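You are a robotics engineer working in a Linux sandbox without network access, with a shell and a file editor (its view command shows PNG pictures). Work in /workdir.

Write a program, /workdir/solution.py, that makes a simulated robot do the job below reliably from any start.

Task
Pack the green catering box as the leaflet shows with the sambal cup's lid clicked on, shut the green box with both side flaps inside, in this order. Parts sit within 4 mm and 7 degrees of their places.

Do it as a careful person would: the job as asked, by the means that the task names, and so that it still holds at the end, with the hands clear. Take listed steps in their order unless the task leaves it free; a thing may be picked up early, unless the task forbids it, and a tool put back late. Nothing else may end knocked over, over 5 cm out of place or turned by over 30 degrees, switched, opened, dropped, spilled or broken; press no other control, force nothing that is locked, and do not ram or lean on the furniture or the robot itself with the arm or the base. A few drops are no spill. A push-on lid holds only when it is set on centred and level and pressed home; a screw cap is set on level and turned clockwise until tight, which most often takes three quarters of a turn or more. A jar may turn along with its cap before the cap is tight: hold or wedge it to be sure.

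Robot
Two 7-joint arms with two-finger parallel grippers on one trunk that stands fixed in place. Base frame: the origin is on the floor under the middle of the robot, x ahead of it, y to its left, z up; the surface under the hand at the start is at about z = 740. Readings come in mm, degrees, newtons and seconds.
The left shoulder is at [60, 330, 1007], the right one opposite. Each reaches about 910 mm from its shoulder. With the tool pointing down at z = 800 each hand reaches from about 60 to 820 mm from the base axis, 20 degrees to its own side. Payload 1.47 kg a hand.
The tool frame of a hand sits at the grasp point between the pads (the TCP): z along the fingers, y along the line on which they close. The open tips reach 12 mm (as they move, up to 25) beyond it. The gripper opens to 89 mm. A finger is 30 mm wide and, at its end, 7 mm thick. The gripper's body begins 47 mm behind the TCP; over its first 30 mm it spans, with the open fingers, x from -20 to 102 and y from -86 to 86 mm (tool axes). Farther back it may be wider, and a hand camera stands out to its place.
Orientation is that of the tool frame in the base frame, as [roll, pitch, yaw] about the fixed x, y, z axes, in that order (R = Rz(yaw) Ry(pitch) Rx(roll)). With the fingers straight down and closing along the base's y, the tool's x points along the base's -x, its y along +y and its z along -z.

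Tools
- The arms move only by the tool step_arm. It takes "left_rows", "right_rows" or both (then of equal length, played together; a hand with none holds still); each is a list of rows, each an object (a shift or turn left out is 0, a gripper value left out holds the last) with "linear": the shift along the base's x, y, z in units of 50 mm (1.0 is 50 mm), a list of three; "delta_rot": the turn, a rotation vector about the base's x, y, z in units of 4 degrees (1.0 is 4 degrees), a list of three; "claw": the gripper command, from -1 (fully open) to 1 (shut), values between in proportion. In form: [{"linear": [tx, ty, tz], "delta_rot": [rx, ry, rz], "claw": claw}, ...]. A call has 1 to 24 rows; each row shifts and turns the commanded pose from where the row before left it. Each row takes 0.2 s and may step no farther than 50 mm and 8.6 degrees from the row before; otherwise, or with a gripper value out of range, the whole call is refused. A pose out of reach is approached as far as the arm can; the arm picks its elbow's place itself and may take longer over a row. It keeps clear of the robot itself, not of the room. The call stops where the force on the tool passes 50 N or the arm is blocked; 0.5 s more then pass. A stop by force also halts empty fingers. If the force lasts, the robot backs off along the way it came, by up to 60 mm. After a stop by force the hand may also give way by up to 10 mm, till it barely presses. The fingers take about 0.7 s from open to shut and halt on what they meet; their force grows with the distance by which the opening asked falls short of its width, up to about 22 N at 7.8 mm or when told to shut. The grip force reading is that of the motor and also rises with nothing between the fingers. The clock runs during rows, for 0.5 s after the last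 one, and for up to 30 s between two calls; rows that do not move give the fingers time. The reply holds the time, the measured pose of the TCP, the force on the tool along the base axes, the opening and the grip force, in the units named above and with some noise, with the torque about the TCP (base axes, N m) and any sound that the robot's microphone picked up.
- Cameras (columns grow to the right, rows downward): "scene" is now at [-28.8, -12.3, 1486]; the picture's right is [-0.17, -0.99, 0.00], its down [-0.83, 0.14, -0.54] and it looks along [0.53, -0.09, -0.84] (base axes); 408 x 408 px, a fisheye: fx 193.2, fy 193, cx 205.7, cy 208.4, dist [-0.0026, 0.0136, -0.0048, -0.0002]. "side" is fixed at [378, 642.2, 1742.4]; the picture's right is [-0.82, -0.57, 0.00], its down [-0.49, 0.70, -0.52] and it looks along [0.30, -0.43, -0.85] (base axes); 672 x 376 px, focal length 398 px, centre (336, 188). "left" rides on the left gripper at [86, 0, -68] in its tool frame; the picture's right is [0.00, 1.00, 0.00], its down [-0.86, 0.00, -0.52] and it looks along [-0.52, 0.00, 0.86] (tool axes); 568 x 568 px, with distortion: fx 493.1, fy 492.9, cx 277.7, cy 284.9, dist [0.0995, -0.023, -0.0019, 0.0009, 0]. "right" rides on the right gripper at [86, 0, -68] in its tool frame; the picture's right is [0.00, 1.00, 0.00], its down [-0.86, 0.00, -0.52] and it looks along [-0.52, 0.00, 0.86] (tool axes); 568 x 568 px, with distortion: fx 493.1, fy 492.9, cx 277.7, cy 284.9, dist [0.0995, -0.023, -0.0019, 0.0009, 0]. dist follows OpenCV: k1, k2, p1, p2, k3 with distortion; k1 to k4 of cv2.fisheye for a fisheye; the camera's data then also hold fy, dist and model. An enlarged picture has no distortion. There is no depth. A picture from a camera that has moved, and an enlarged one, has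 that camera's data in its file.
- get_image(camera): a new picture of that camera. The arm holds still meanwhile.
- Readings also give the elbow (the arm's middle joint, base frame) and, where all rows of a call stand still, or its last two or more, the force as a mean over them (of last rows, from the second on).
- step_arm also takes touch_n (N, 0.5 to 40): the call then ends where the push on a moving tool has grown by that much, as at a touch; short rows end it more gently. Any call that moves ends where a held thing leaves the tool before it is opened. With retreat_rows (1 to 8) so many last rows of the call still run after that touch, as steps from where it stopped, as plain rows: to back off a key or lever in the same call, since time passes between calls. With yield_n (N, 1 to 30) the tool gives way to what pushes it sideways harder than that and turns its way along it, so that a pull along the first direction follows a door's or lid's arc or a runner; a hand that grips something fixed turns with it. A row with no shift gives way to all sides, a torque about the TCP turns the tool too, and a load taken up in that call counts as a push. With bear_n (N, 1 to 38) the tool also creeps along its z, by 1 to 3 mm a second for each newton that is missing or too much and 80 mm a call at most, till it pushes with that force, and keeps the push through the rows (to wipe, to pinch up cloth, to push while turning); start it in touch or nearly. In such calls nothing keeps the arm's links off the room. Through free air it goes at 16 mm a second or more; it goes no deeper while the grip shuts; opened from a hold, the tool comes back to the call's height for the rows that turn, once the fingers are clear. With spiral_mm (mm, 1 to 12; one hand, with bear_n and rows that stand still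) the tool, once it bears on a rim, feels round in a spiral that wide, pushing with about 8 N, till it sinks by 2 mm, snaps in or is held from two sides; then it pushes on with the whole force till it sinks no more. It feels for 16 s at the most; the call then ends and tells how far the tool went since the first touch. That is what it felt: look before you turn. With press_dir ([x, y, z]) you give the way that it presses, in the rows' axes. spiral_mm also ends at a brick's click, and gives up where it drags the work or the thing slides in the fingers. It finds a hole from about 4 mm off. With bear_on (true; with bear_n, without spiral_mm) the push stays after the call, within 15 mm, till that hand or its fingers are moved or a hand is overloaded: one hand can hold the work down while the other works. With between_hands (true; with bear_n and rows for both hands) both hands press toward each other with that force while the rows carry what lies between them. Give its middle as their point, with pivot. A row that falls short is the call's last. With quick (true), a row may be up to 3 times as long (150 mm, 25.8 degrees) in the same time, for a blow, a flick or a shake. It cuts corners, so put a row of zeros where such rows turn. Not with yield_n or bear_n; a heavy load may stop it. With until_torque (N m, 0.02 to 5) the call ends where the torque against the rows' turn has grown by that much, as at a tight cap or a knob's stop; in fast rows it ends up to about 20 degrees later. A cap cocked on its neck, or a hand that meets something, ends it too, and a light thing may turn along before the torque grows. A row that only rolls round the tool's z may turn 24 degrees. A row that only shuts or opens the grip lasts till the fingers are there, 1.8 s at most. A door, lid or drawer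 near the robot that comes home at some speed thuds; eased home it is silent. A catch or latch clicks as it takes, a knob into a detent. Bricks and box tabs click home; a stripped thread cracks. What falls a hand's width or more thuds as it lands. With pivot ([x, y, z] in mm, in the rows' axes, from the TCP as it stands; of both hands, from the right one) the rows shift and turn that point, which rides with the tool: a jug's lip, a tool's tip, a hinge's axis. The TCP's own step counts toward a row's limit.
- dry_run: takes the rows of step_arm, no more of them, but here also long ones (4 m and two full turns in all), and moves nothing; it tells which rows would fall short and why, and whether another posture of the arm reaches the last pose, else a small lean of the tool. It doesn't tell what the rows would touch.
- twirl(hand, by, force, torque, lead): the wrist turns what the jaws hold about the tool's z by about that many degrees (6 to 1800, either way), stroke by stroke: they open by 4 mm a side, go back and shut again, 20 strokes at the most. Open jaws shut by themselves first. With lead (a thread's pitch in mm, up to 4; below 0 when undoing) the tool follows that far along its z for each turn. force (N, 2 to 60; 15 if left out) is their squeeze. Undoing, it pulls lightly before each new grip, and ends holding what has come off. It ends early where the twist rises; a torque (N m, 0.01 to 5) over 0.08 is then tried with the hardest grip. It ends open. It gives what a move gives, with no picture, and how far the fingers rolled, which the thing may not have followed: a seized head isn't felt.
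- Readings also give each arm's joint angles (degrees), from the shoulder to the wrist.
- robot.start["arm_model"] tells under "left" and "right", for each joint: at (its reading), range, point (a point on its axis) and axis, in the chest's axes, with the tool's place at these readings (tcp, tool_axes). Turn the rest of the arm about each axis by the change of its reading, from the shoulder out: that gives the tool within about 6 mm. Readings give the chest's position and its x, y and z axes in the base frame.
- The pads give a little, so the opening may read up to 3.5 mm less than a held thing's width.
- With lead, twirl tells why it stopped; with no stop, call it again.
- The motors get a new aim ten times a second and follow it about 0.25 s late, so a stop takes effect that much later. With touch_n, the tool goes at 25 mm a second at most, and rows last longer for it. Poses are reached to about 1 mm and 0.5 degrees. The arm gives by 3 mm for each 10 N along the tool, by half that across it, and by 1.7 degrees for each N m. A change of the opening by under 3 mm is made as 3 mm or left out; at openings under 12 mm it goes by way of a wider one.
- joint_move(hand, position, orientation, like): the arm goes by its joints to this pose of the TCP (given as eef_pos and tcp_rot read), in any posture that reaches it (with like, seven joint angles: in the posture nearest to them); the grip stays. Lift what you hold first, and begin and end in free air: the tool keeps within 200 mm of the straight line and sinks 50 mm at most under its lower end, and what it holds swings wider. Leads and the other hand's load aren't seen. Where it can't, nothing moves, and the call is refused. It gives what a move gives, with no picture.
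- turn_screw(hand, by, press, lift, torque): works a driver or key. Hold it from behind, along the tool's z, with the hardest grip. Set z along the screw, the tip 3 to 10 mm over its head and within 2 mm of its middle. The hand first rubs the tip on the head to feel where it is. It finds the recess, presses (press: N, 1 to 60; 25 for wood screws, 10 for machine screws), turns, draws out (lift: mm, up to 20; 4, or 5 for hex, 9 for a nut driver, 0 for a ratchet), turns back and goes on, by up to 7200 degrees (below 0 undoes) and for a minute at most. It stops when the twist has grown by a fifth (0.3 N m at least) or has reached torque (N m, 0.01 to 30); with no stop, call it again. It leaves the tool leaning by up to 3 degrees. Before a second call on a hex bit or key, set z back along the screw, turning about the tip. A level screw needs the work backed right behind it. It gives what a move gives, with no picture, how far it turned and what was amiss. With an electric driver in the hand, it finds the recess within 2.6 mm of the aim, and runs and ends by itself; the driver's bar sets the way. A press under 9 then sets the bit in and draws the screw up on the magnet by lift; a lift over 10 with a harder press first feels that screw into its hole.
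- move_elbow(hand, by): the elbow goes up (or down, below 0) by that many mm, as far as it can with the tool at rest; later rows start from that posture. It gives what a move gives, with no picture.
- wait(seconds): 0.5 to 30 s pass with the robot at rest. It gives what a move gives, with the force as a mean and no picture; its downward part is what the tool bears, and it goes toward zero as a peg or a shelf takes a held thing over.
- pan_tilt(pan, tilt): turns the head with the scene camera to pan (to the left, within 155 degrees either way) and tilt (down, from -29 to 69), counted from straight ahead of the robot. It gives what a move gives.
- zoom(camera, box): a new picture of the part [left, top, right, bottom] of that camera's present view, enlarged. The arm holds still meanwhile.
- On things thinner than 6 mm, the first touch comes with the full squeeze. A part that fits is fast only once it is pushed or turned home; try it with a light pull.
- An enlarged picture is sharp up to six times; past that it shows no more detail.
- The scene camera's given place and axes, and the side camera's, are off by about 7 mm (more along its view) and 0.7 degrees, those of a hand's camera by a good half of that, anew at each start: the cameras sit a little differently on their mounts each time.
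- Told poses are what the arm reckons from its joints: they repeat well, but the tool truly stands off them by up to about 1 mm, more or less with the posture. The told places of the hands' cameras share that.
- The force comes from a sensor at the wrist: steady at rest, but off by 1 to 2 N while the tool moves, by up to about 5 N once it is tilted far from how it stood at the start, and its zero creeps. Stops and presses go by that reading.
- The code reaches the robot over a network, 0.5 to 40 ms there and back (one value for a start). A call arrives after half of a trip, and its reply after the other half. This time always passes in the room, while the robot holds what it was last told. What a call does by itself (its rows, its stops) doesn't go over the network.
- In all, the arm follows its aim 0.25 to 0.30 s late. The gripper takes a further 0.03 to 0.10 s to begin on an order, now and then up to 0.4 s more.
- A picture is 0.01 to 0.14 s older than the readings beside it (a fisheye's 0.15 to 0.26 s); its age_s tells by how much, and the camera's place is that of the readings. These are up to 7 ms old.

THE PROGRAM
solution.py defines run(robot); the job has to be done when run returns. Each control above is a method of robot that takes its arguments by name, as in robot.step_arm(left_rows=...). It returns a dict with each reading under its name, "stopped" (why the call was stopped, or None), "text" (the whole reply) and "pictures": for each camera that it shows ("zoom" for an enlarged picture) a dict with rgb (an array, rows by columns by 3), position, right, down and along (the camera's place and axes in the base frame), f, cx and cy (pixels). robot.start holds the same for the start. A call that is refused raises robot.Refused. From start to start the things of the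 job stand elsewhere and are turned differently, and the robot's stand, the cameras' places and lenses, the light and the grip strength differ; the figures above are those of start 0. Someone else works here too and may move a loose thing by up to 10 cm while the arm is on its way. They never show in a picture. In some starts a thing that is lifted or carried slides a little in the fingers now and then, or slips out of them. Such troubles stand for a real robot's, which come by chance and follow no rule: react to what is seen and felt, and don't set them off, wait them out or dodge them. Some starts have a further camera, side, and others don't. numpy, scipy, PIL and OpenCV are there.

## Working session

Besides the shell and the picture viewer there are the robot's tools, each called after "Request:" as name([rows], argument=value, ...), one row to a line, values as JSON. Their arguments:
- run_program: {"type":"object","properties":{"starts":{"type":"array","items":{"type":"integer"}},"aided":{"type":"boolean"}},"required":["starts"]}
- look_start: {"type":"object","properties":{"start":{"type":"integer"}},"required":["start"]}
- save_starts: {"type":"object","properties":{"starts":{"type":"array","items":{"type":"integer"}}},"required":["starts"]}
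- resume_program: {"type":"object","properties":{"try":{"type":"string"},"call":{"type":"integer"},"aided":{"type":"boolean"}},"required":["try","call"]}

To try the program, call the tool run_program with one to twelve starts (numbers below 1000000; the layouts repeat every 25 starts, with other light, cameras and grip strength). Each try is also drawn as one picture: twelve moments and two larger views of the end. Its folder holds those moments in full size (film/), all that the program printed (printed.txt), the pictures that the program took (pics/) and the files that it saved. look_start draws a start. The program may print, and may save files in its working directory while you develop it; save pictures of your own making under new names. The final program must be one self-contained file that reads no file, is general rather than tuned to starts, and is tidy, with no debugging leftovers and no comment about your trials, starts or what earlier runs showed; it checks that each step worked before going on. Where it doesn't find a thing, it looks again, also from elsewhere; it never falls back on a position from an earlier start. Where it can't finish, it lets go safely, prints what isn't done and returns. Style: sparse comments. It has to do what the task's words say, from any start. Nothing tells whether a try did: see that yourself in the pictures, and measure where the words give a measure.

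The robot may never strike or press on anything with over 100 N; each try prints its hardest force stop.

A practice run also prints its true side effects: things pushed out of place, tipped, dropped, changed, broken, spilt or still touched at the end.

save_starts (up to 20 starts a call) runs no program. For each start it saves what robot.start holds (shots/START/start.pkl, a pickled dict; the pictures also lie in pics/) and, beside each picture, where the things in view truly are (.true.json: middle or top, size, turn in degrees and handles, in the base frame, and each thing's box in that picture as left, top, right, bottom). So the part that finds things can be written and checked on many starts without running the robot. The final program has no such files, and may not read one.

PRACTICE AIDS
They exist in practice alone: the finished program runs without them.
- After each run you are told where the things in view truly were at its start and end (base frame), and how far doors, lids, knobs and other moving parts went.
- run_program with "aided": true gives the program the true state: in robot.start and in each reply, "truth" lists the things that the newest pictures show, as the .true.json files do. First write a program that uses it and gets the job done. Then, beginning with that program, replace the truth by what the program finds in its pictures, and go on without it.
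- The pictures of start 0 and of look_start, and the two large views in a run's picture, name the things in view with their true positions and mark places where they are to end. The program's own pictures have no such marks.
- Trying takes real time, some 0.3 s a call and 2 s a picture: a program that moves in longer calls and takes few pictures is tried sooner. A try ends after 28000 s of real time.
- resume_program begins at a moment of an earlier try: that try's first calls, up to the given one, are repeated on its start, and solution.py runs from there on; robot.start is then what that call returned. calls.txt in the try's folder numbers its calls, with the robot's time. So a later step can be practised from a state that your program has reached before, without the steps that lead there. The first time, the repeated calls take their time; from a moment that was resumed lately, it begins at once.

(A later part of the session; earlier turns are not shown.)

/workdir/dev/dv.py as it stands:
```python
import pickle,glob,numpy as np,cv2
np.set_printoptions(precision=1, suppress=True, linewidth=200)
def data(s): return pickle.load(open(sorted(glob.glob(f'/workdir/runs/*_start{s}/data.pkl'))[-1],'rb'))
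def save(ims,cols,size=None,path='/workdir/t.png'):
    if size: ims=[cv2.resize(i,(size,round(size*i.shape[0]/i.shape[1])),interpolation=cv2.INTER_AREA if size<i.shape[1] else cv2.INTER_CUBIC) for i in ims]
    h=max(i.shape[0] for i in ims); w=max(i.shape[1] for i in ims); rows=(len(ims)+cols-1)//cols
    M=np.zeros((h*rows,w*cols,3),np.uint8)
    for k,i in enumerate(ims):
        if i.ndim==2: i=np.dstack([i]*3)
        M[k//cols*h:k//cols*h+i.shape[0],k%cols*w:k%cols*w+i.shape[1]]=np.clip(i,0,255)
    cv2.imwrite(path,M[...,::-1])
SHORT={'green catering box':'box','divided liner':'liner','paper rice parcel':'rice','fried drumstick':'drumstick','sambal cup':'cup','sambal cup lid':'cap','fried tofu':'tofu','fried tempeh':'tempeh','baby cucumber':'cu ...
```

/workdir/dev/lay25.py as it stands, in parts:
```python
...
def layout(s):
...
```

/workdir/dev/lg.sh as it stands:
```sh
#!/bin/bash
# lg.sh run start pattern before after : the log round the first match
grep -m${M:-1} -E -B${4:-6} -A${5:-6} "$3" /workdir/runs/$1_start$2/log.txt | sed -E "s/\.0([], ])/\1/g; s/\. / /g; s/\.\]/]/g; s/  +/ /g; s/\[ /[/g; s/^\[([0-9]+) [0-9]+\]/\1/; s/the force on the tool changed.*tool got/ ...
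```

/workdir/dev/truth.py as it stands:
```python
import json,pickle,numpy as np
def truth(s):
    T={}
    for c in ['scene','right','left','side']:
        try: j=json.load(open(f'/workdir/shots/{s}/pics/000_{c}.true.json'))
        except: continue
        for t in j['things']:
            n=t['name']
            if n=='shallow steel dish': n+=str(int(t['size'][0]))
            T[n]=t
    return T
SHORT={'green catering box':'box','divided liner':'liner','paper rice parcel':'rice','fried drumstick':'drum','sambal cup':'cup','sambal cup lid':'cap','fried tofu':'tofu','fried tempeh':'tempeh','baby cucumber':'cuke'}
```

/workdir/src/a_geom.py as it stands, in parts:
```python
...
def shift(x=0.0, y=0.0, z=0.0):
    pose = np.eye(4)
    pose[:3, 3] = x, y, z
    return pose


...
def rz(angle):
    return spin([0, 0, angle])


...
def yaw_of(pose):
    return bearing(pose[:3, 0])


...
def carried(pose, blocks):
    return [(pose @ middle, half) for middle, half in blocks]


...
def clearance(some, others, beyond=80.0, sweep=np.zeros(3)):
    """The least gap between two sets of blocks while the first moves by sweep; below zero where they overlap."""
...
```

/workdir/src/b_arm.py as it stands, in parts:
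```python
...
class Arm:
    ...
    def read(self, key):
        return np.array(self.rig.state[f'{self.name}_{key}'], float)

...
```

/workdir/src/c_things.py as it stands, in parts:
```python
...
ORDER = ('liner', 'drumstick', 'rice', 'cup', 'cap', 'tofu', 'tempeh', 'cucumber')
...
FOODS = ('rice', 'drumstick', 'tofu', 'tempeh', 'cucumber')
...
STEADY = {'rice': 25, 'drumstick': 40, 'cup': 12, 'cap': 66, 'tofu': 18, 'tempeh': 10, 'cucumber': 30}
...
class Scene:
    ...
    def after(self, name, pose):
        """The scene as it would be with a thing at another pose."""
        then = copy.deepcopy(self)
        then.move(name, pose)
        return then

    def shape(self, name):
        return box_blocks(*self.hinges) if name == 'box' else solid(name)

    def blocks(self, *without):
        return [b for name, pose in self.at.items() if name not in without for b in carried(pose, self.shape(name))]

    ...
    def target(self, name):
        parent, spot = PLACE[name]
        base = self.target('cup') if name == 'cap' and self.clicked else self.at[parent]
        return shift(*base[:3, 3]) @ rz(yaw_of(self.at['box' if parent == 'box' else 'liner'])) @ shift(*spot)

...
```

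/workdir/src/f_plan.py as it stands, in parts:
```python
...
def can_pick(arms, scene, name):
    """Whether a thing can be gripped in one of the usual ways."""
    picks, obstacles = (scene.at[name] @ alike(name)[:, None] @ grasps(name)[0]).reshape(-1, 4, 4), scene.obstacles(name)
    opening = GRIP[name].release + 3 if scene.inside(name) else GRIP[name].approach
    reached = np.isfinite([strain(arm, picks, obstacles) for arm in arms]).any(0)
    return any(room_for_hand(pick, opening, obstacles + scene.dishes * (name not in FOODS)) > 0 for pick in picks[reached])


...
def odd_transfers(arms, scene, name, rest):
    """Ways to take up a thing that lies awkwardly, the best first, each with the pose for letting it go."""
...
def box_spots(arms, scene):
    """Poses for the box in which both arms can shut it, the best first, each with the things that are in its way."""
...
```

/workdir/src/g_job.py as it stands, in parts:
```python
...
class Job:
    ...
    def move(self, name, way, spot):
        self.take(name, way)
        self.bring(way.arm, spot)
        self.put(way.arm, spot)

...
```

View /workdir/t.png

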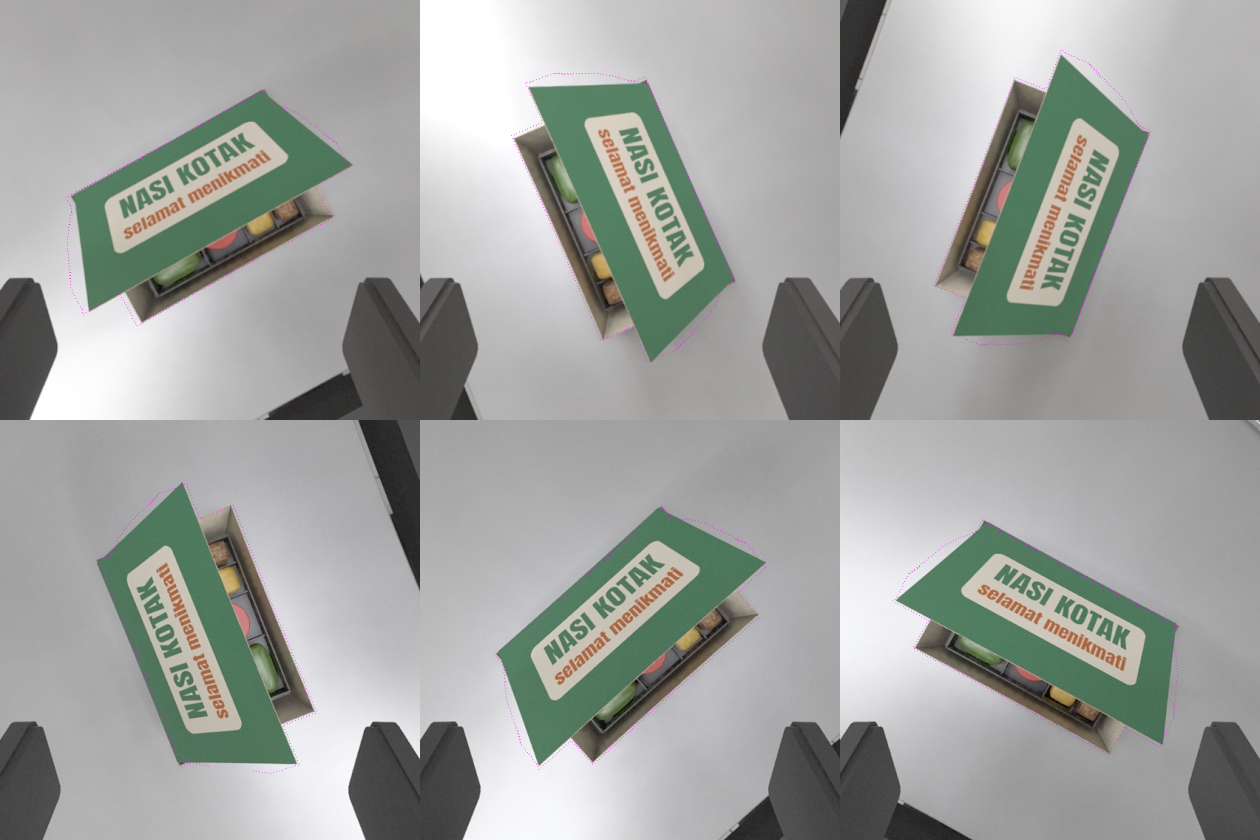

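```bash
cd /workdir; dev/lg.sh 056 43 "STOP" 10 22 | cut -c1-170; echo; dev/lg.sh 056 41 "TROUBLE in click" 12 26; cat src/f_plan.py
```

```text
58 fit tofu [0, 1, 2, 3, 4, 5, 6, 7] 0.83 moved 0 err [1.8 -0.9 0.5] 0.1 
58 fit drumstick [0, 1, 2, 3, 4, 5, 6, 7] 0.95 moved 0 err [-0.3 1.2 0 ] 0.1 
58 calibrate
58 mounts [2.1 -1.2 -5.5 4.9 -1.8 3.9] [-3.9 -0.2 -4.1 -4.7 -2.3 -1.8] err [0.1 1.2 -0.5] 0.3
58 pack liner
58 take liner
61 fit liner [20] 0.85 moved 0.4 err [-0.9 -1.5 0 ] 0.3 
64 fit liner [21] 0.79 moved 1.3 err [-2.2 -1.6 0 ] 0.3 
65 MOVED liner [755, -47, 753] -> [843, -56, 753] 171 0 pack/take
66 MOVED liner [843, -56, 753] -> [853, -56, 753] 171 0 pack/take
66 STOP step_arm stopped in row 5 (right hand): TOUCH l[-6,-18,0,103,13,96,86] r[24,65,-1,49,-7,57,37]
67 TROUBLE in take stopped in row 5 (right hand): TOUCH
68 hunt liner
73 search liner 2 0.94 err [-0.8 -0.4 -0 ] -0.0
82 LOCATE liner [24, 25, 26, 27] 0.90 tilt 0 true 0 err [0.5 0.4 -0 ] in False
82 pack liner
82 set_aside liner
82 rescue liner
82 hunt liner
86 search liner 2 0.92 err [-0.8 -0.1 -0 ] -0.0
95 LOCATE liner [30, 31, 32, 33] 0.90 tilt 0 true 0 err [0.6 0.3 -0 ] in False
95 pack liner
95 set_aside liner
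95 rescue liner

221 grip 37 44.8 21.8
221 took right 120/0 cost 36 width 44.8 force 21.8
221 bring right
225 held 63 err [-0.8 -1.4 1.4] tilt 2 44.8 22.7 J3 1.3
225 fit cap [63] 0.91 moved 2.8 err [-2 0.5 0 ] 
225 fit box [63] 0.62 moved 1.3 err [-1.9 1.2 -0.5] 0.2 [106.7 1.3 0.8]
225 fit cup [63] 0.85 moved 1.5 err [-2.2 1 1 ] 
227 held 64 err [-2.1 0.5 0.6] tilt 0 44.8 22 J3 1.5
227 fit cap [64] 0.90 moved 0.2 err [-2.1 0.6 0.8] 
227 put right
227 click right
235 creep 1 True 7 [0.9 0.2 -5.7] [-0.4 -0.1 2.4] 
382 TROUBLE in click the cap does not go over the rim
382 TROUBLE in put the cap does not go over the rim
383 bring right
386 held 65 err [-1.7 -0.6 0 ] tilt 4 44.8 22.5 J3 -0.5
386 fit cap [65] 0.96 moved 0.2 err [-1.6 -0.9 0.2] 
387 put right
389 held 66 err [-1.8 -0.6 -0.1] tilt 1 44.8 22.2 J3 1.0
389 BEFORE cap[189.6 89.5 -26.5] tilt 1 box [501, -34, 769] -90 line[1 -1 -0.5]0 lid -11.4 hand r 120/-6
392 held 67 err [-1.8 -0.6 0.9] tilt 0 61.6 0 J3 1.0
392 AFTER cap[189.6 89.5 -27.5] tilt 0 box [501, -34, 769] -90 line[1 -1 -0.5]0 lid -11.4 hand r 120/-6
393 inspect
399 fit box [68, 69] 0.67 moved 1.5 err [-1.4 -1.1 -0.5] 0.1 [104.8 1.6 1.6]
399 fit box [68] 0.77 moved 3.1 err [1.6 -0.6 -0.5] -0.3 [106.2 4 0.8]
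399 fit box [69] 0.91 moved 0.3 err [-1.4 -1.3 -0.5] 0 [105.5 1.7 1.7]
399 fit liner [68, 69] 0.67 moved 0.5 err [-2.4 -1.3 -0 ] 0.1 
399 fit drumstick [68, 69] 0.90 moved 0.5 err [-1.6 -0.8 -0 ] -0.1 
399 fit rice [68, 69] 0.67 moved 0.4 err [-2 -1.2 1 ] -1 
399 fit cup [68, 69] 0.90 moved 5.1 err [-0.7 -1.5 1 ] 
399 pack cap
399 take cap
401 fit cap [70] 1.00 moved 2.5 err [0.4 -0.7 0 ] 
405 fit cap [71] 0.97 moved 2.1 err [-1.4 -1.8 0 ] 
411 fit cap [72] 0.92 moved 0.6 err [-1.8 -1.3 0 ] 


# ---------------------------------------------------------------- planning

SPARE = 4.0
UP = np.array([0, 0, 1.0])


def raised(pose, height):
    return shift(z=height) @ pose


def hover(pose, grasp, out=UP):
    """Where the tool carries a thing just before setting it down at pose."""
    return shift(*out * max(TABLE + HOVER - pose[2, 3], 25) / out[2]) @ pose @ grasp


def route(arm, start, goal, body, obstacles, box=None, margin=10.0, spare=0.0):
    """Stops on a low, free way for the blocks that ride on the tool: straight, or round an end of the box."""
    def gap(pose):
        return clearance(carried(pose, body), obstacles, margin)

    def free(pose):
        return gap(pose) >= min(margin, first + 0.1 * apart(pose, start), last + 0.1 * apart(pose, goal))

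    def passable(a, b):
        poses = arm.path([a, b], 20, 8)[:0:-1]
        return (all(free(poses[k]) for k in np.argsort(np.arange(len(poses)) % 5, kind='stable'))
                and arm.solve(poses, spare, obstacles)[1].all())

    first, last, detours, known = gap(start) - 2, max(gap(goal), 0) - 2, [], {}
    if box is not None:
        sideways = [*apply(inv(box), [start[:3, 3], goal[:3, 3]])[:, 1], -30, 190]
        detours = [apply(box, [(x, y, 0) for y in ys])[:, :2] for x in (-320, -250, -190, 190, 250, 320)
                   for count in (1, 2) for ys in itertools.permutations(sideways, count)]
    ways = [(0, None, np.zeros((0, 2)), ())]
    low, high = sorted((start[2, 3], goal[2, 3]))
    for height in {high, *(TABLE + h for h in (135, 180, 240, 300) if TABLE + h > low)}:
        climb = 8 * (high - low + abs(height - high))
        ways.append((climb + apart(start, goal), height, np.zeros((0, 2)), ()))
        for points, shares in itertools.product(detours, ((0.4, 0.8), (0, 1), (0, 0), (1, 1))):
            length = norm(np.diff([start[:2, 3], *points, goal[:2, 3]], axis=0)).sum()
            ways.append((climb + length + 40 * len(points), height, points, shares[:len(points)]))
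    for _, height, points, shares in sorted(ways, key=lambda way: way[0]):
        stops = [goal]
        if height:
            up, over = (raised(pose, height - pose[2, 3]) for pose in (start, goal))
            between = arm.glide(up, over, (0, *shares, 1))
            between[1:-1, :2, 3] = points
            stops = [q for p, q in zip([start, *between], [*between, goal]) if np.abs(p - q).max() > 0.01] or stops
        legs = {np.round(leg, 2).tobytes(): leg for leg in zip([start] + stops, stops)}
        for key in reversed(legs) if all(known.get(key, True) for key in legs) else ():
            known[key] = known.get(key) or passable(*legs[key])
            if not known[key]:
                break
        if all(map(known.get, legs)):
            return stops
    return None


def can_swing(arm, goal, obstacles, margin=25.0):
    """Whether the empty hand stays in free air if the joints turn straight to their angles at goal."""
    poses, points, _ = arm.forward(np.linspace(arm.read('joint angles'), arm.solve(goal)[0][0], 25))
    room, way = arm.leeway(poses, points, obstacles), poses[:, :3, 3]
    direct = norm(way - np.linspace(way[0], way[-1], len(way))).max() < 170 and way[:, 2].min() > way[[0, -1], 2].min() - 35
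    return direct and room.min() >= min(room[0], 0) - 1 and all(
        clearance(carried(pose, hand_blocks(arm.width)), obstacles, margin) >= margin for pose in poses[::-1])


def room_for_hand(pose, width, obstacles, out=UP):
    """The least gap that the hand leaves on its way down to pose."""
    return clearance(carried(pose, hand_blocks(width)), obstacles, 10, out * HOVER / out[2])


def shunned(scene, poses):
    """A cost for the tool's poses that have been tried in vain."""
    return sum(40 * ((norm((poses - pose)[..., :3, 3]) < 12) & (norm((poses - pose)[..., :3, 1:3]).sum(-1) < 0.3))
               for pose in scene.failed)


def strain(arm, poses, obstacles):
    """How awkward it is for an arm to come down to each pose; infinite where it cannot."""
    flat = poses.reshape(-1, 4, 4)
    joints, free = arm.solve(np.vstack([flat, raised(flat, HOVER)]), SPARE, obstacles)
    cost = np.maximum(np.abs(joints[:, 6]) - 60, 0) / 6 + np.maximum(55 - joints[:, 3], 0)
    cost += np.maximum(30 - joints[:, 5], 0) + np.maximum(-arm.side * np.tile(flat[:, 1, 3], 2), 0) / 10
    return np.where(free, cost, np.inf).reshape(2, *poses.shape[:-2]).max(0)


Transfer = collections.namedtuple('Transfer', 'cost arm turn grasp grip out')


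def transfers(arms, scene, name, goal, leeway=0.0, enough=4):
    """Ways to take a thing to goal in one go, the best first.

    The tool takes it at scene.at[name] @ turn @ grasp and leaves it at goal @ drop @ grasp."""
    grip, (poses, dislike) = GRIP[name], grasps(name)
    picks, places = scene.at[name] @ alike(name)[:, None] @ poses, goal @ grip.drop @ poses
    here = there = scene.obstacles(name)
    opening = grip.release + 3 if scene.inside(name) else grip.approach
    if name == 'box':
        here, there = here + carried(scene.at[name], lid_blocks(scene)), there + carried(goal, lid_blocks(scene))
    if name not in FOODS:
        here = here + scene.dishes
    options = []
    for arm in arms:
        other = carried(arm.other.rest, hand_blocks(OPEN))
        cost = dislike + strain(arm, places, there)
        for k in np.nonzero(np.isfinite(cost))[0]:
            gap = room_for_hand(places[k], grip.release, there + other)
            cost[k] += np.inf if gap < -2 - leeway else 5 * max(3 - gap, 0)
        useful = np.nonzero(np.isfinite(cost))[0]
        if len(useful):
            total = cost[useful] + strain(arm, picks[:, useful], here) + shunned(scene, picks[:, useful])
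            options += [(total[t, k], arm, t, useful[k], other) for t, k in zip(*np.nonzero(np.isfinite(total)))]
    found = []
    for cost, arm, t, k, other in sorted(options, key=lambda option: option[0]):
        if sum(way.cost <= cost for way in found) >= enough:
            break
        gap = room_for_hand(picks[t, k], opening, here + other)
        if gap > -leeway:
            found.append(Transfer(cost + 4 * max(8 - gap, 0), arm, alike(name)[t], poses[k], grip._replace(approach=opening), UP))
    return sorted(found, key=lambda way: way.cost)


def can_pick(arms, scene, name):
    """Whether a thing can be gripped in one of the usual ways."""
    picks, obstacles = (scene.at[name] @ alike(name)[:, None] @ grasps(name)[0]).reshape(-1, 4, 4), scene.obstacles(name)
    opening = GRIP[name].release + 3 if scene.inside(name) else GRIP[name].approach
    reached = np.isfinite([strain(arm, picks, obstacles) for arm in arms]).any(0)
    return any(room_for_hand(pick, opening, obstacles + scene.dishes * (name not in FOODS)) > 0 for pick in picks[reached])


def carrying_route(scene, name, way, goal):
    body = hand_blocks(way.grip.width) + carried(inv(way.grasp), scene.shape(name))
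    obstacles = scene.obstacles(name) + carried(way.arm.other.rest, hand_blocks(OPEN))
    start = hover(scene.at[name], way.turn @ way.grasp, way.out)
    return route(way.arm, start, hover(goal, way.grasp), body, obstacles, scene.at['box'], spare=SPARE / 2)


def best_transfer(arms, scene, name, goal, leeway=0.0):
    """The best transfer for which there is a free way, if any; one that keeps low is preferred."""
    found = []
    for way in transfers(arms, scene, name, goal, leeway)[:6]:
        if found and way.cost > min(found)[0]:
            break
        stops = carrying_route(scene, name, way, goal)
        if stops:
            found.append((way.cost + max(stop[2, 3] for stop in stops) - hover(goal, way.grasp)[2, 3], len(found), way))
    return min(found)[2] if found else None


def odd_grasps(name, pose):
    """Ways to grip a thing across any of its sides, however it lies: (dislike, the tool's pose, grip)."""
    points, usual = np.vstack(FORMS[name]), grasps(name)[0][0, :3, 1]
    centre = apply(pose, (-20, 0, 14.3)) if name == 'drumstick' else middle(name, pose)
    height = centre[2] - apply(pose, points)[:, 2].min()
    sides = [(rz if name in ROUND else rx)(angle)[:3, 1] for angle in range(0, 180, 15)]
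    if name not in (*ROUND, 'drumstick'):
        sides = np.eye(3)
    for side, sign in itertools.product(sides, (1, -1)):
        across, wider = sign * pose[:3, :3] @ side, np.ptp(points @ side) - np.ptp(points @ usual)
        grip = Grip(*np.minimum(np.array(GRIP[name][:4]) + wider, OPEN), np.eye(4))
        roll = np.degrees(np.arcsin(np.clip(across[2], -1, 1)))
        if grip.width < 78 and abs(roll) < 40:
            for lean, depth in itertools.product((-38, -30, -20, 0, 20, 32, 44, 53, 62), {min(height - 2, d) for d in (2, 7, 14)}):
                tool = pinch(centre, bearing(across) - 90, lean, grip.width, depth, roll)
                yield abs(lean) / 3 + abs(roll) + 2 * (min(height - 2, 10) - min(depth, 10)), tool, grip


@functools.cache
def attitudes():
    ways = np.array(list(itertools.product(range(-58, 65, 2), range(-35, 36, 5))))
    return np.array([rx(roll) @ downward(0, lean) for lean, roll in ways]), np.abs(ways) @ (0.3, 1)


def footing(name, grasp, grip, rest):
    """The cost of letting a thing go so that it comes to lie as rest says, and its pose then, above the origin."""
    (turns, dislike), unit_block = attitudes(), corners((-1, 1), (-1, 1), (-1, 1))
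    hand = np.vstack([apply(pose, unit_block * half) for width in (grip.width, grip.release) for pose, half in hand_blocks(width)])
    ups, thing = turns[:, 2, :3], apply(inv(grasp), np.vstack(FORMS[name]))
    tilt = np.degrees(np.arccos(np.clip(ups @ (grasp if name in ROUND else rest @ grasp)[2, :3], -1, 1)))
    tilt = np.abs(tilt - tilt_of(rest) * (name in ROUND)) / (STEADY[name] if tilt_of(rest) < 1 else 8)
    fall = np.maximum((thing @ ups.T).min(0) - (hand @ ups.T).min(0) + 3, 0)
    cost = np.where((tilt < 1) & (fall < (30 if name == 'cap' else 9)), 60 * tilt ** 2 + 1.5 * fall + dislike, np.inf)
    pose = turns[cost.argmin()] @ inv(grasp)
    return cost.min(), laid(name, shift(*-middle(name, pose)) @ pose, TABLE + fall[cost.argmin()])


def odd_transfers(arms, scene, name, rest):
    """Ways to take up a thing that lies awkwardly, the best first, each with the pose for letting it go."""
    pose, found = scene.at[name], []
    ways = [(dislike, tool, grip, *footing(name, inv(pose) @ tool, grip, rest)) for dislike, tool, grip in odd_grasps(name, pose)]
    ways = [(dislike + cost, tool, grip, release) for dislike, tool, grip, cost, release in ways if np.isfinite(cost)]
    for arm in arms if ways else ():
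        tools = np.array([way[1] for way in ways])
        obstacles = scene.obstacles(name) + carried(arm.other.rest, hand_blocks(OPEN))
        for (cost, tool, grip, release), more in zip(ways, strain(arm, tools, obstacles) + shunned(scene, tools)):
            for out, opening in itertools.product((UP, -tool[:3, 2]), (grip.approach, grip.release + 4)) if np.isfinite(more) else ():
                gap, above = room_for_hand(tool, opening, obstacles, out), hover(pose, inv(pose) @ tool, out)
                if gap > 0.5 and room_for_hand(above, opening, obstacles) > min(gap + 2, 5) and arm.solve(above, SPARE, obstacles)[1][0]:
                    more += 3 * (8 - min(gap, 8)) + grip.approach - opening + 30 * (room_for_hand(tool, opening, scene.dishes, out) < 0)
                    found.append((Transfer(cost + more, arm, np.eye(4), inv(pose) @ tool, grip._replace(approach=opening), out), release))
                    break
    return sorted(found, key=lambda pair: pair[0].cost)


def landings(scene, name, way, release):
    """Free places at which the tool can let go of a thing, the best first."""
    obstacles = scene.obstacles(name) + scene.dishes + carried(way.arm.other.rest, hand_blocks(OPEN))
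    places = [spot[:2, 3] for spot in side_spots(scene, name) if abs(yaw_of(spot)) < 1]
    poses = np.array([shift(*place) @ rz(yaw) @ release for place in places for yaw in range(0, 360, 30)])
    costs = strain(way.arm, poses @ way.grasp, obstacles) + np.arange(len(poses)) // 12 * 2
    for k in np.argsort(costs)[:60]:
        if np.isfinite(costs[k]) and room_for_hand(poses[k] @ way.grasp, way.grip.approach, obstacles) > 1:
            yield poses[k]


def rescue_plan(arms, scene, name, detour=True):
    """A transfer and a spot by which a thing gets upright onto the free table, or else lies better for that."""
    sides = [rest for lying in LYING.get(name, []) if tilt_of(lying) < 100 for rest in (lying, inv(lying))]
    for rest in [np.eye(4)] + sides * detour:
        for way, release in odd_transfers(arms, scene, name, rest)[:6]:
            for spot in itertools.islice(landings(scene, name, way, release), 6):
                if carrying_route(scene, name, way, spot) and (
                        tilt_of(rest) < 1 or rescue_plan(arms, scene.after(name, laid(name, spot, TABLE)), name, False)):
                    return way, spot
    return None


def finger_rest(arms, scene, name):
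    """The best arm, and its pose, for laying the shut fingers on top of a thing in the box."""
    base = shift(*scene.at[name][:2, 3], scene.target(name)[2, 3]) @ rz(yaw_of(scene.at['liner']))
    top = (-17, 0, 30) if name == 'drumstick' else (0, 0, SIZE[name][2] - 0.5)
    ways = [(heading, roll) for heading in (0, 180) for roll in (0, 10 if heading == 0 else -10)]
    poses = np.array([base @ pinch(top, heading, 0, 0, roll=roll) for heading, roll in ways])
    others = scene.obstacles(name)
    cost = [2 * abs(roll) + 10 * max(3 - room_for_hand(pose, 0, others), 0) for pose, (_, roll) in zip(poses, ways)]
    costs = np.array([cost + strain(arm, poses, others) for arm in arms])
    best, k = np.unravel_index(costs.argmin(), costs.shape)
    return (arms[best], poses[k]) if costs.min() < 100 else None


def lid_blocks(scene):
    return [scene.shape('box')[k] for k in (1, 4, 5, 8, 9)]


def can_fork(arms, box, lid, spare=0.0):
    """Whether both hands can get at the flaps and turn them in."""
    stages = [(lid, 0, 34, 35, 0, 45), (lid, 0, 3.5, 20), (lid, FOLDED, 3.5, 20)]
    return all(arm.solve([box @ fork(-arm.side, *stage) for stage in stages], spare)[1].all() for arm in arms)


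def can_shut(arms, box):
    return can_fork(arms, box, LID_AT_REST + 4, SPARE) and all(
        arm.solve([box @ fork(-arm.side, 85, FOLDED), box @ fork(-arm.side, 85, FOLDED, 14, 85)], SPARE)[1].all()
        and arm.solve(box @ fork(-arm.side, HALF_SHUT, FOLDED, 14, 80))[0][0, 3] < 167 for arm in arms)


def box_room(pose, lid):
    back = apply(lid_frame(lid), (0, -LID[1], 0))[1] + 5
    return [block((-108, 108), (-72, 72), (0, 57), pose), block((-150, 150), (72, back), (0, 195), pose)]


def box_spots(arms, scene):
    """Poses for the box in which both arms can shut it, the best first, each with the things that are in its way."""
    loose = {name: carried(scene.at[name], solid(name)) for name in ('liner', 'cup', 'cap') if not scene.inside(name)}
    others, spots = scene.blocks('box', *loose, *scene.contents()) + scene.dishes, []
    grid = itertools.product(range(370, 540, 32), range(-140, 141, 35), range(-120, -59, 15))
    for pose in [scene.at['box']] + [shift(x, y, TABLE) @ rz(yaw) for x, y, yaw in grid]:
        x, y, turn = pose[0, 3], pose[1, 3], abs(wrap(yaw_of(pose) + 90))
        room = box_room(pose, scene.hinges[0])
        gaps = {name: clearance(room, blocks, 55) for name, blocks in loose.items()}
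        in_way = [name for name in gaps if gaps[name] < 15]
        gap = min([clearance(room, others, 55)] + [gaps[name] for name in gaps if name not in in_way])
        if gap > 8 and turn < 35:
            cost = turn + 0.3 * abs(y) + 0.2 * abs(x - 450) + max(400 - x, 0) - gap + 80 * len(in_way)
            spots.append((cost - 25 * (pose is scene.at['box']), pose, in_way))
    return (spot[1:] for spot in sorted(spots, key=lambda spot: spot[0]) if can_shut(arms, spot[1]))


def side_spots(scene, name, reserved=()):
    """Free places on the table to set a thing down and take it anew, the nearest first."""
    others, spots = scene.blocks(name) + scene.dishes + list(reserved), []
    for x, y, yaw in itertools.product(range(360, 730, 60), range(-420, 421, 60), range(0, 360, 45)):
        pose = shift(x, y, TABLE) @ rz(yaw)
        gap = clearance(carried(pose, solid(name)[:1]), others, 60)
        if gap > 25:
            spots.append((norm(pose[:2, 3] - scene.at[name][:2, 3]) - 4 * gap + abs(wrap(yaw - yaw_of(scene.at[name]))), pose))
    return [pose for _, pose in sorted(spots, key=lambda spot: spot[0])]


def hard_things(arms, scene, box):
    """How many things could not go straight into the box, if it stood at that pose."""
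    future, count = scene.after('box', box), 0
    for name in ORDER:
        goal = future.target(name)
        count += not transfers(arms, future, name, goal, enough=1)
        future.at[name] = goal
    return count
```

```bash
cd /workdir; cat dev/p3.py; cat src/b_arm.py
```

```text
exec(open('/workdir/dev/env.py').read()); exec(open('/workdir/dev/lay25.py').read())
def desc(G): return f"{round(bearing(G[:3,1])+90)%360}/{np.degrees(np.arcsin(G[2,0])):.0f}"
for s in [int(a) for a in sys.argv[1:]] or range(25):
    rig,sc=layout(s); rig.wall=min(-500,*(p[1,3]-110 for p in sc.at.values())); t=time.time(); best=None; n=0
    if len(sc.at)<9: print(s,'missing',set(ORDER)-set(sc.at)); continue
    for pose,inway in itertools.islice(box_spots(rig.arms,sc),5):
        n+=1
        w=[None] if pose is sc.at['box'] else transfers(rig.arms,sc,'box',pose)
        if not w: continue
        h=hard_things(rig.arms,sc,pose)
        if best is None or h<best[0]: best=(h,pose,w[0]); IW=inway
        if h==0: break
    t1=time.time()-t
    if best is None: print(s,'NO SPOT',n); continue
    h,pose,w=best; out=[f"box {pose[:2,3].round().astype(int)} {yaw_of(pose):.0f} n{n} h{h} {IW or ''}"]
    for name in ('box',)+ORDER:
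        goal=pose if name=='box' else sc.target(name)
        if name=='box' and w is None: continue
        t=time.time(); w=best_transfer(rig.arms,sc,name,goal) or best_transfer(rig.arms,sc,name,goal,3); txt='NONE'
        if w:
            held=w.turn@w.grasp; body=hand_blocks(GRIP[name].width)+carried(inv(held),sc.shape(name))
            r=route(w.arm,hover(sc.at[name],held),hover(goal,w.grasp),body,sc.obstacles(name)+carried(w.arm.other.rest,hand_blocks(OPEN)),sc.at['box'])
            txt=f"{w.arm.name[0]}{desc(w.grasp)}"+(f"c{w.cost:.0f}" if w.cost>70 else '')+(f" h{max(p[2,3] for p in r)-r[-1][2,3]:.0f}" if max(p[2,3] for p in r)-r[-1][2,3]>8 else '')+(f" {time.time()-t:.0f}s" if time.time()-t>4 else '')
        out.append(f"{name[:3]}:{txt}"); sc.move(name,goal)
    print(s,' '.join(out),flush=True)


# ---------------------------------------------------------------- the arms

Load = collections.namedtuple('Load', 'name pose shape origin way')


class Arm:
    def __init__(self, rig, name):
        self.rig, self.name = rig, name
        self.side = 1 if name == 'left' else -1
        model, chest = rig.state['arm_model'][name], np.array(rig.state['chest position'])
        self.zero, self.limits = np.array(model['at']), np.array(model['range'])
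        self.pivots, self.axes = np.array(model['point']) + chest, unit(np.array(model['axis']))
        self.tool = shift(*(model['tcp'] + chest))
        self.tool[:3, :3] = np.array(model['tool_axes']).T
        self.mount = self.told_mount = inv(self.pose) @ camera_pose(rig.state['pictures'][name])
        self.grey = np.full(3, 128, np.float32)
        self.rest = viewpoint([430, 0, 790], 590, 90 * self.side, -44)
        self.other = self.load = None

    def read(self, key):
        return np.array(self.rig.state[f'{self.name}_{key}'], float)

    @property
    def pose(self):
        pose = shift(*self.read('eef_pos'))
        pose[:3, :3] = Rotation.from_euler('xyz', self.read('tcp_rot'), degrees=True).as_matrix()
        return pose

    @property
    def width(self):
        return float(self.read('grip_width'))

    @property
    def force(self):
        return self.read('contact_force')

    @property
    def burden(self):
        return carried(self.load.pose, self.load.shape) if self.load else []

    def azimuth(self, point):
        return bearing(np.asarray(point)[..., :2] - self.pivots[0, :2])

    def twist(self, pose):
        """The camera's heading, counted from the way the arm points."""
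        return wrap(bearing(pose[..., :3, 1]) + 90 - self.azimuth(pose[..., :3, 3]))

    def forward(self, joints):
        """The tool's poses, and a point on each joint's axis and its direction."""
        turn, offset = np.eye(3)[None], np.zeros((len(joints), 3))
        points, axes = [], []
        for angle, pivot, axis in zip((joints - self.zero).T, self.pivots, self.axes):
            points.append(turn @ pivot + offset)
            axes.append(np.broadcast_to(turn @ axis, offset.shape))
            turn = turn @ Rotation.from_rotvec(np.outer(angle, axis), degrees=True).as_matrix()
            offset = points[-1] - turn @ pivot
        poses = np.tile(np.eye(4), (len(joints), 1, 1))
        poses[:, :3, :3], poses[:, :3, 3] = turn, offset
        return poses @ self.tool, np.stack(points, 1), np.stack(axes, 1)

    def leeway(self, poses, points, obstacles):
        """How far the arm stays from the wall on the right, from the other shoulder and from the tall things ahead."""
        hand = poses[:, 1] @ np.array([(111, 0, -80, 1), (0, 70, -60, 1), (0, -70, -60, 1)]).T - 10
        tall = [(middle, half) for middle, half in obstacles if middle[2, 3] > TABLE + 70 and middle[0, 3] > 200]
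        gaps = [points[:, 2:, 1] - (90, 90, 75, 75, 60) - self.rig.wall, hand - self.rig.wall,
                norm(points[:, 4:] - self.other.pivots[0]) - 220]
        gaps += [distances(spots, tall) - 66 for spots in np.linspace(points[:, 4], points[:, 3], 6)[:3] if tall]
        return np.hstack(gaps).min(1)

    def converge(self, joints, poses, rounds, swivel=False):
        """Moves joint angles by the least that reaches the poses; the third joint only if it may swivel."""
        for _ in range(rounds):
            reached, points, axes = self.forward(joints)
            error = np.hstack([(poses - reached)[:, :3, 3], 250 * np.radians(turn_between(reached, poses))])
            jac = np.concatenate([np.cross(axes, reached[:, None, :3, 3] - points), 250 * axes], -1)
            jac[:, 2] *= swivel
            step = np.linalg.solve(jac.transpose(0, 2, 1) @ jac + 100 * np.eye(6), error[..., None])
            step = np.degrees(jac @ step)[..., 0]
            joints = joints + step * np.minimum(1, 25 / (np.abs(step).max(1, keepdims=True) + 1e-9))
            joints[:, 3] = np.maximum(joints[:, 3], 30)
        return joints, points, norm(error)

    def solve(self, poses, spare=0.0, obstacles=()):
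        """Joint angles with the elbow up, and whether each pose is within easy reach."""
        poses = np.asarray(poses).reshape(-1, 4, 4)
        joints = np.tile([0.0, 10, 0, 100, 0, 70, 0], (len(poses), 1))
        joints[:, 0], joints[:, 6] = -self.side * self.azimuth(poses[:, :3, 3]), self.side * self.twist(poses)
        joints, points, error = self.converge(joints, poses, 18)
        room = np.c_[joints - self.limits[:, 0] - 6, self.limits[:, 1] - joints - 6, 159 - joints[:, 3],
                     joints[:, 3] - 32, joints[:, 5] - 9, self.leeway(poses, points, obstacles) / 2 + 2]
        return joints, (error < 1) & (room.min(1) > spare)

    def steady_rows(self, poses):
        """How many of the poses the arm can follow before its elbow has drifted aside."""
        joints = self.read('joint angles')[None]
        for row, pose in enumerate(poses):
            joints = self.converge(joints, pose[None], 3, swivel=True)[0]
            if abs(joints[0, 2]) > 22:
                return max(row, 1)
        return len(poses)

    def glide(self, a, b, share):
        """Poses between a and b that keep the wrist off its stop."""
        heading = [self.twist(p) + self.azimuth(p[:3, 3]) for p in (a, b)]
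        first = rz(-heading[0]) @ a
        tilt = turn_between(first, rz(-heading[1]) @ b)
        poses = np.array([rz(heading[0] + s * (heading[1] - heading[0])) @ spin(s * tilt) @ first for s in share])
        poses[:, :3, 3] = a[:3, 3] + np.outer(share, b[:3, 3] - a[:3, 3])
        return poses

    def path(self, stops, step=40.0, turn=8.0):
        """One pose a row, from the first stop through the others, resting for a row at each corner."""
        poses = [stops[0]]
        for a, b in zip(stops, stops[1:]):
            probe = self.glide(a, b, np.linspace(0, 1, 5))
            angle = norm(turn_between(probe[:-1], probe[1:])).max() * 4
            rows = max(1, int(np.ceil(max(norm(b[:3, 3] - a[:3, 3]) / step, angle / turn))))
            poses += [*self.glide(a, b, np.arange(1, rows + 1) / rows), b]
        return np.array(poses[:-1])

    def grip(self, width):
        self.rig.call('step_arm', **{f'{self.name}_rows': [{'claw': float(np.clip(1 - 2 * width / OPEN, -1, 1))}]})

    def swing(self, pose, joints):
        """Goes to a pose in free air by the joints."""
        angles = Rotation.from_matrix(pose[:3, :3]).as_euler('xyz', degrees=True)
        return self.rig.call('joint_move', hand=self.name, position=pose[:3, 3].tolist(), orientation=angles.tolist(),
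                             like=joints.tolist())['stopped']


class Rig:
    def __init__(self, robot):
        self.robot, self.state, self.heard, self.wall = robot, dict(robot.start), '', NEAREST_WALL
        self.arms = self.left, self.right = Arm(self, 'left'), Arm(self, 'right')
        self.left.other, self.right.other = self.right, self.left

    def call(self, tool, **arguments):
        try:
            reply = getattr(self.robot, tool)(**arguments)
        except self.robot.Refused as refusal:
            raise Trouble(f'{tool} was refused: {refusal}')
        self.state.update(reply)
        self.heard += str(reply.get('heard', ''))
        return reply

    def play(self, paths, **options):
        """Runs the arms' paths together and lets them come to rest; returns why they stopped early, if they did."""
        steps = np.array([np.r_[np.c_[np.diff(poses[:, :3, 3], axis=0) / 50, turn_between(poses[:-1], poses[1:]) / 4], np.zeros((2, 6))]
                          for poses in paths.values()])
        parts = (np.maximum(norm(steps[..., :3]), norm(steps[..., 3:]) / 2.1).max(0) + 1).astype(int)
        steps = np.repeat(steps / parts[:, None], parts, 1)
        for first in range(0, parts.sum(), 24):
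            rows = {f'{arm.name}_rows': [{'linear': row[:3].tolist(), 'delta_rot': row[3:].tolist()} for row in some]
                    for arm, some in zip(paths, steps[:, first:first + 24])}
            stopped = self.call('step_arm', **rows, **options)['stopped']
            if stopped:
                return stopped
        return None


def viewpoint(target, distance, heading, slant=0.0):
    """The tool pose whose camera faces target: from straight above, or slanted toward heading."""
    return shift(*target) @ rz(heading) @ ry(-slant) @ rz(-90) @ rx(180) @ shift(z=-distance) @ inv(MOUNT)
```

```bash
cd /workdir; awk '$1>=228 && $1<=382' runs/056_start41/trace.txt | sed -E 's/ put\/click step_ [0-9]+ [0-9.]+s r//; s/\[[-0-9, ]*,[-0-9, ]*\] //; s/w44.[0-9] g[0-9.]+ //; s/  +/ /g' | awk '{z=$4+0} NR<9 || /79[0-9]\.|79[0-9] /' | head -50
```

```text
228 [475.5 -29.7 805.7] F[-0.4 -0.2 0.2]
229 [475.5 -29.4 804.6] F[-0.2 -0.4 0.2]
230 [475.6 -29.6 803.5] F[-0.3 -0.5 0.2]
231 [475.6 -29.7 802.3] F[-0.1 -0.4 0.2]
232 [475.4 -29.6 801.6] F[-0.2 -0.6 0.1]
233 [475.2 -30.5 800.5] F[-0.3 -0.4 0.3]
234 [475.4 -29.3 800.3] F[-0.2 -0.4 1.4]
235 [476.4 -29.5 800. ] F[-0.8 -0.3 2.6]
244 [470. -32.5 799.8] F[-0.5 -1. 4. ]
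247 [472.5 -31.6 799.8] F[-0.8 -1.3 3.7]
250 [470.5 -33.7 799.5] F[-0.2 -0.5 3.7]
254 [471.4 -30.8 799.6] F[-0.2 -0.6 3.4]
257 [472.9 -32.7 799.6] F[ 0.1 -0.6 3.3]
260 [470.5 -31. 799.7] F[-0.8 -0.6 4.3]
265 [472.1 -33.4 799.5] F[-0.2 -1.2 3.3]
270 [471.4 -32.6 799.7] F[-0.4 -1.2 4.1]
275 [470.1 -32.9 799.5] F[-0.7 -1. 4.9]
279 [471.6 -32.2 799.8] F[-1.1 -0.8 3.6]
283 [470.1 -33.8 799.5] F[-0.8 -1.3 3.9]
286 [470.6 -30.8 799.6] F[-0.6 -1.2 3.1]
289 [472.6 -33. 799.5] F[-0.3 -0.7 3.5]
294 [470. -30.9 799.6] F[ 0.2 -1.2 3.2]
299 [471.9 -33.3 799.4] F[-0.3 -0.5 3.7]
303 [473.5 -30.8 799.3] F[-0.1 -1.2 3.4]
307 [472.3 -29.4 799.3] F[-0.1 -0.7 3. ]
312 [471. -29. 799.7] F[-0.5 -0.9 3.6]
317 [469.7 -30.4 799.5] F[-0.2 -1.1 3.3]
322 [467.8 -31.1 799.4] F[-0.3 -1.1 3.9]
327 [468.3 -33.3 799.2] F[-0.9 -1.1 3.4]
331 [468.9 -35.1 799. ] F[-0.9 -1.3 2.9]
336 [470.1 -35.8 798.9] F[-0.2 -0.8 2.9]
339 [472.5 -35.5 799.1] F[-0.6 -0.7 2.5]
342 [473.6 -34. 798.8] F[-0.7 -1.4 2.7]
345 [474.5 -32.7 798.7] F[ 0.2 -1.1 2.7]
349 [470.9 -33.1 799.3] F[-0.2 -1.2 2.9]
352 [469.1 -32.3 799.1] F[-0.6 -1.1 3.2]
357 [471.9 -31.4 799.5] F[-0.5 -0.9 2.9]
362 [470. -34.3 799.2] F[-0.3 -0.7 2.1]
367 [471.4 -29.7 799.7] F[ 0. -1.1 2.8]
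372 [471.9 -33.3 799.3] F[ 0. -1.1 2.5]
377 [470.4 -31. 799.3] F[-0.2 -1. 3.7]
382 [470.7 -34. 799.2] F[-0.1 -0.4 2.5]
```

```bash
cd /workdir; cat dev/lay25.py; cat > dev/p10.py <<'EOF'
exec(open('/workdir/dev/env.py').read()); exec(open('/workdir/dev/lay25.py').read())
names=sys.argv[1].split(','); bad=tot=0
for s in [int(a) for a in sys.argv[2:]] or range(25):
    rig,sc=layout(s); rig.wall=min(-500,*(p[1,3]-110 for p in sc.at.values())); out=[]
    pose,inway=next(box_spots(rig.arms,sc))
    for name in ('box',)+ORDER:
        if name in names:
            for a in range(0,360,45):
                P=shift(*rz(a)[:3,0]*95)@sc.at[name]
                if clearance(carried(P,sc.shape(name)),sc.blocks(name)+sc.dishes*(name not in FOODS),20)<8 or P[0,3]>880 or P[0,3]<300 or P[1,3]<rig.wall+60: continue
                then=sc.after(name,P); tot+=1
                if not can_pick(rig.arms,then,name) and not (name in STEADY and odd_transfers(rig.arms,then,name,np.eye(4))):
                    bad+=1; out.append(f'{name[:3]}({P[0,3]:.0f},{P[1,3]:.0f},{yaw_of(P):.0f})')
        sc.move(name,pose if name=='box' else sc.target(name))
    if out: print(s,*out,flush=True)
print(bad,'of',tot)
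EOF
export OMP_NUM_THREADS=1 OPENBLAS_NUM_THREADS=1; (timeout 550 python3 dev/p10.py box,liner,cup,cap > /tmp/a.txt 2>&1 &  timeout 550 python3 dev/p10.py drumstick,rice,tofu,tempeh,cucumber > /tmp/b.txt 2>&1; wait); cat /tmp/a.txt /tmp/b.txt
```

```text
import pickle
from truth import truth as _truth
def layout(s):
    T=_truth(s); at={SHORT[n]:shift(*t['centre'][:2],t['foot_top_z'][0])@rz(t['yaw']) for n,t in T.items() if n in SHORT}
    st=pickle.load(open(f'/workdir/shots/{s}/start.pkl','rb'))
    sc=Scene()
    for n,p in at.items(): sc.move(n,p)
    sc.dishes=[block((-72,72),(-72,72),(-4,8),at[n]) for n in FOODS if n in at]
    rig=Rig(FakeRobot(st)); rig.wall=min(-500,*(p[1,3]-110 for p in at.values()))
    return rig,sc
0 cap(877,-37,100)
4 lin(876,60,105)
9 cup(864,-41,76)
11 cap(869,-18,-177)
18 lin(850,-47,169) lin(822,20,169)
6 of 551
7 cuc(854,-42,-25)
11 dru(819,279,-73) tem(847,-415,-81)
12 dru(806,288,-79) tem(806,-279,-70)
14 tem(869,-263,-118)
15 dru(803,355,-79) tem(865,-89,-66) cuc(820,31,10)
16 cuc(611,-140,-10)
18 tem(813,-437,-94)
19 dru(801,324,-75) tof(855,-19,-88) tem(863,-82,-79) cuc(875,-22,-3) cuc(847,45,-3) cuc(780,73,-3) cuc(847,-89,-3)
22 dru(799,230,-77)
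19 of 799
```

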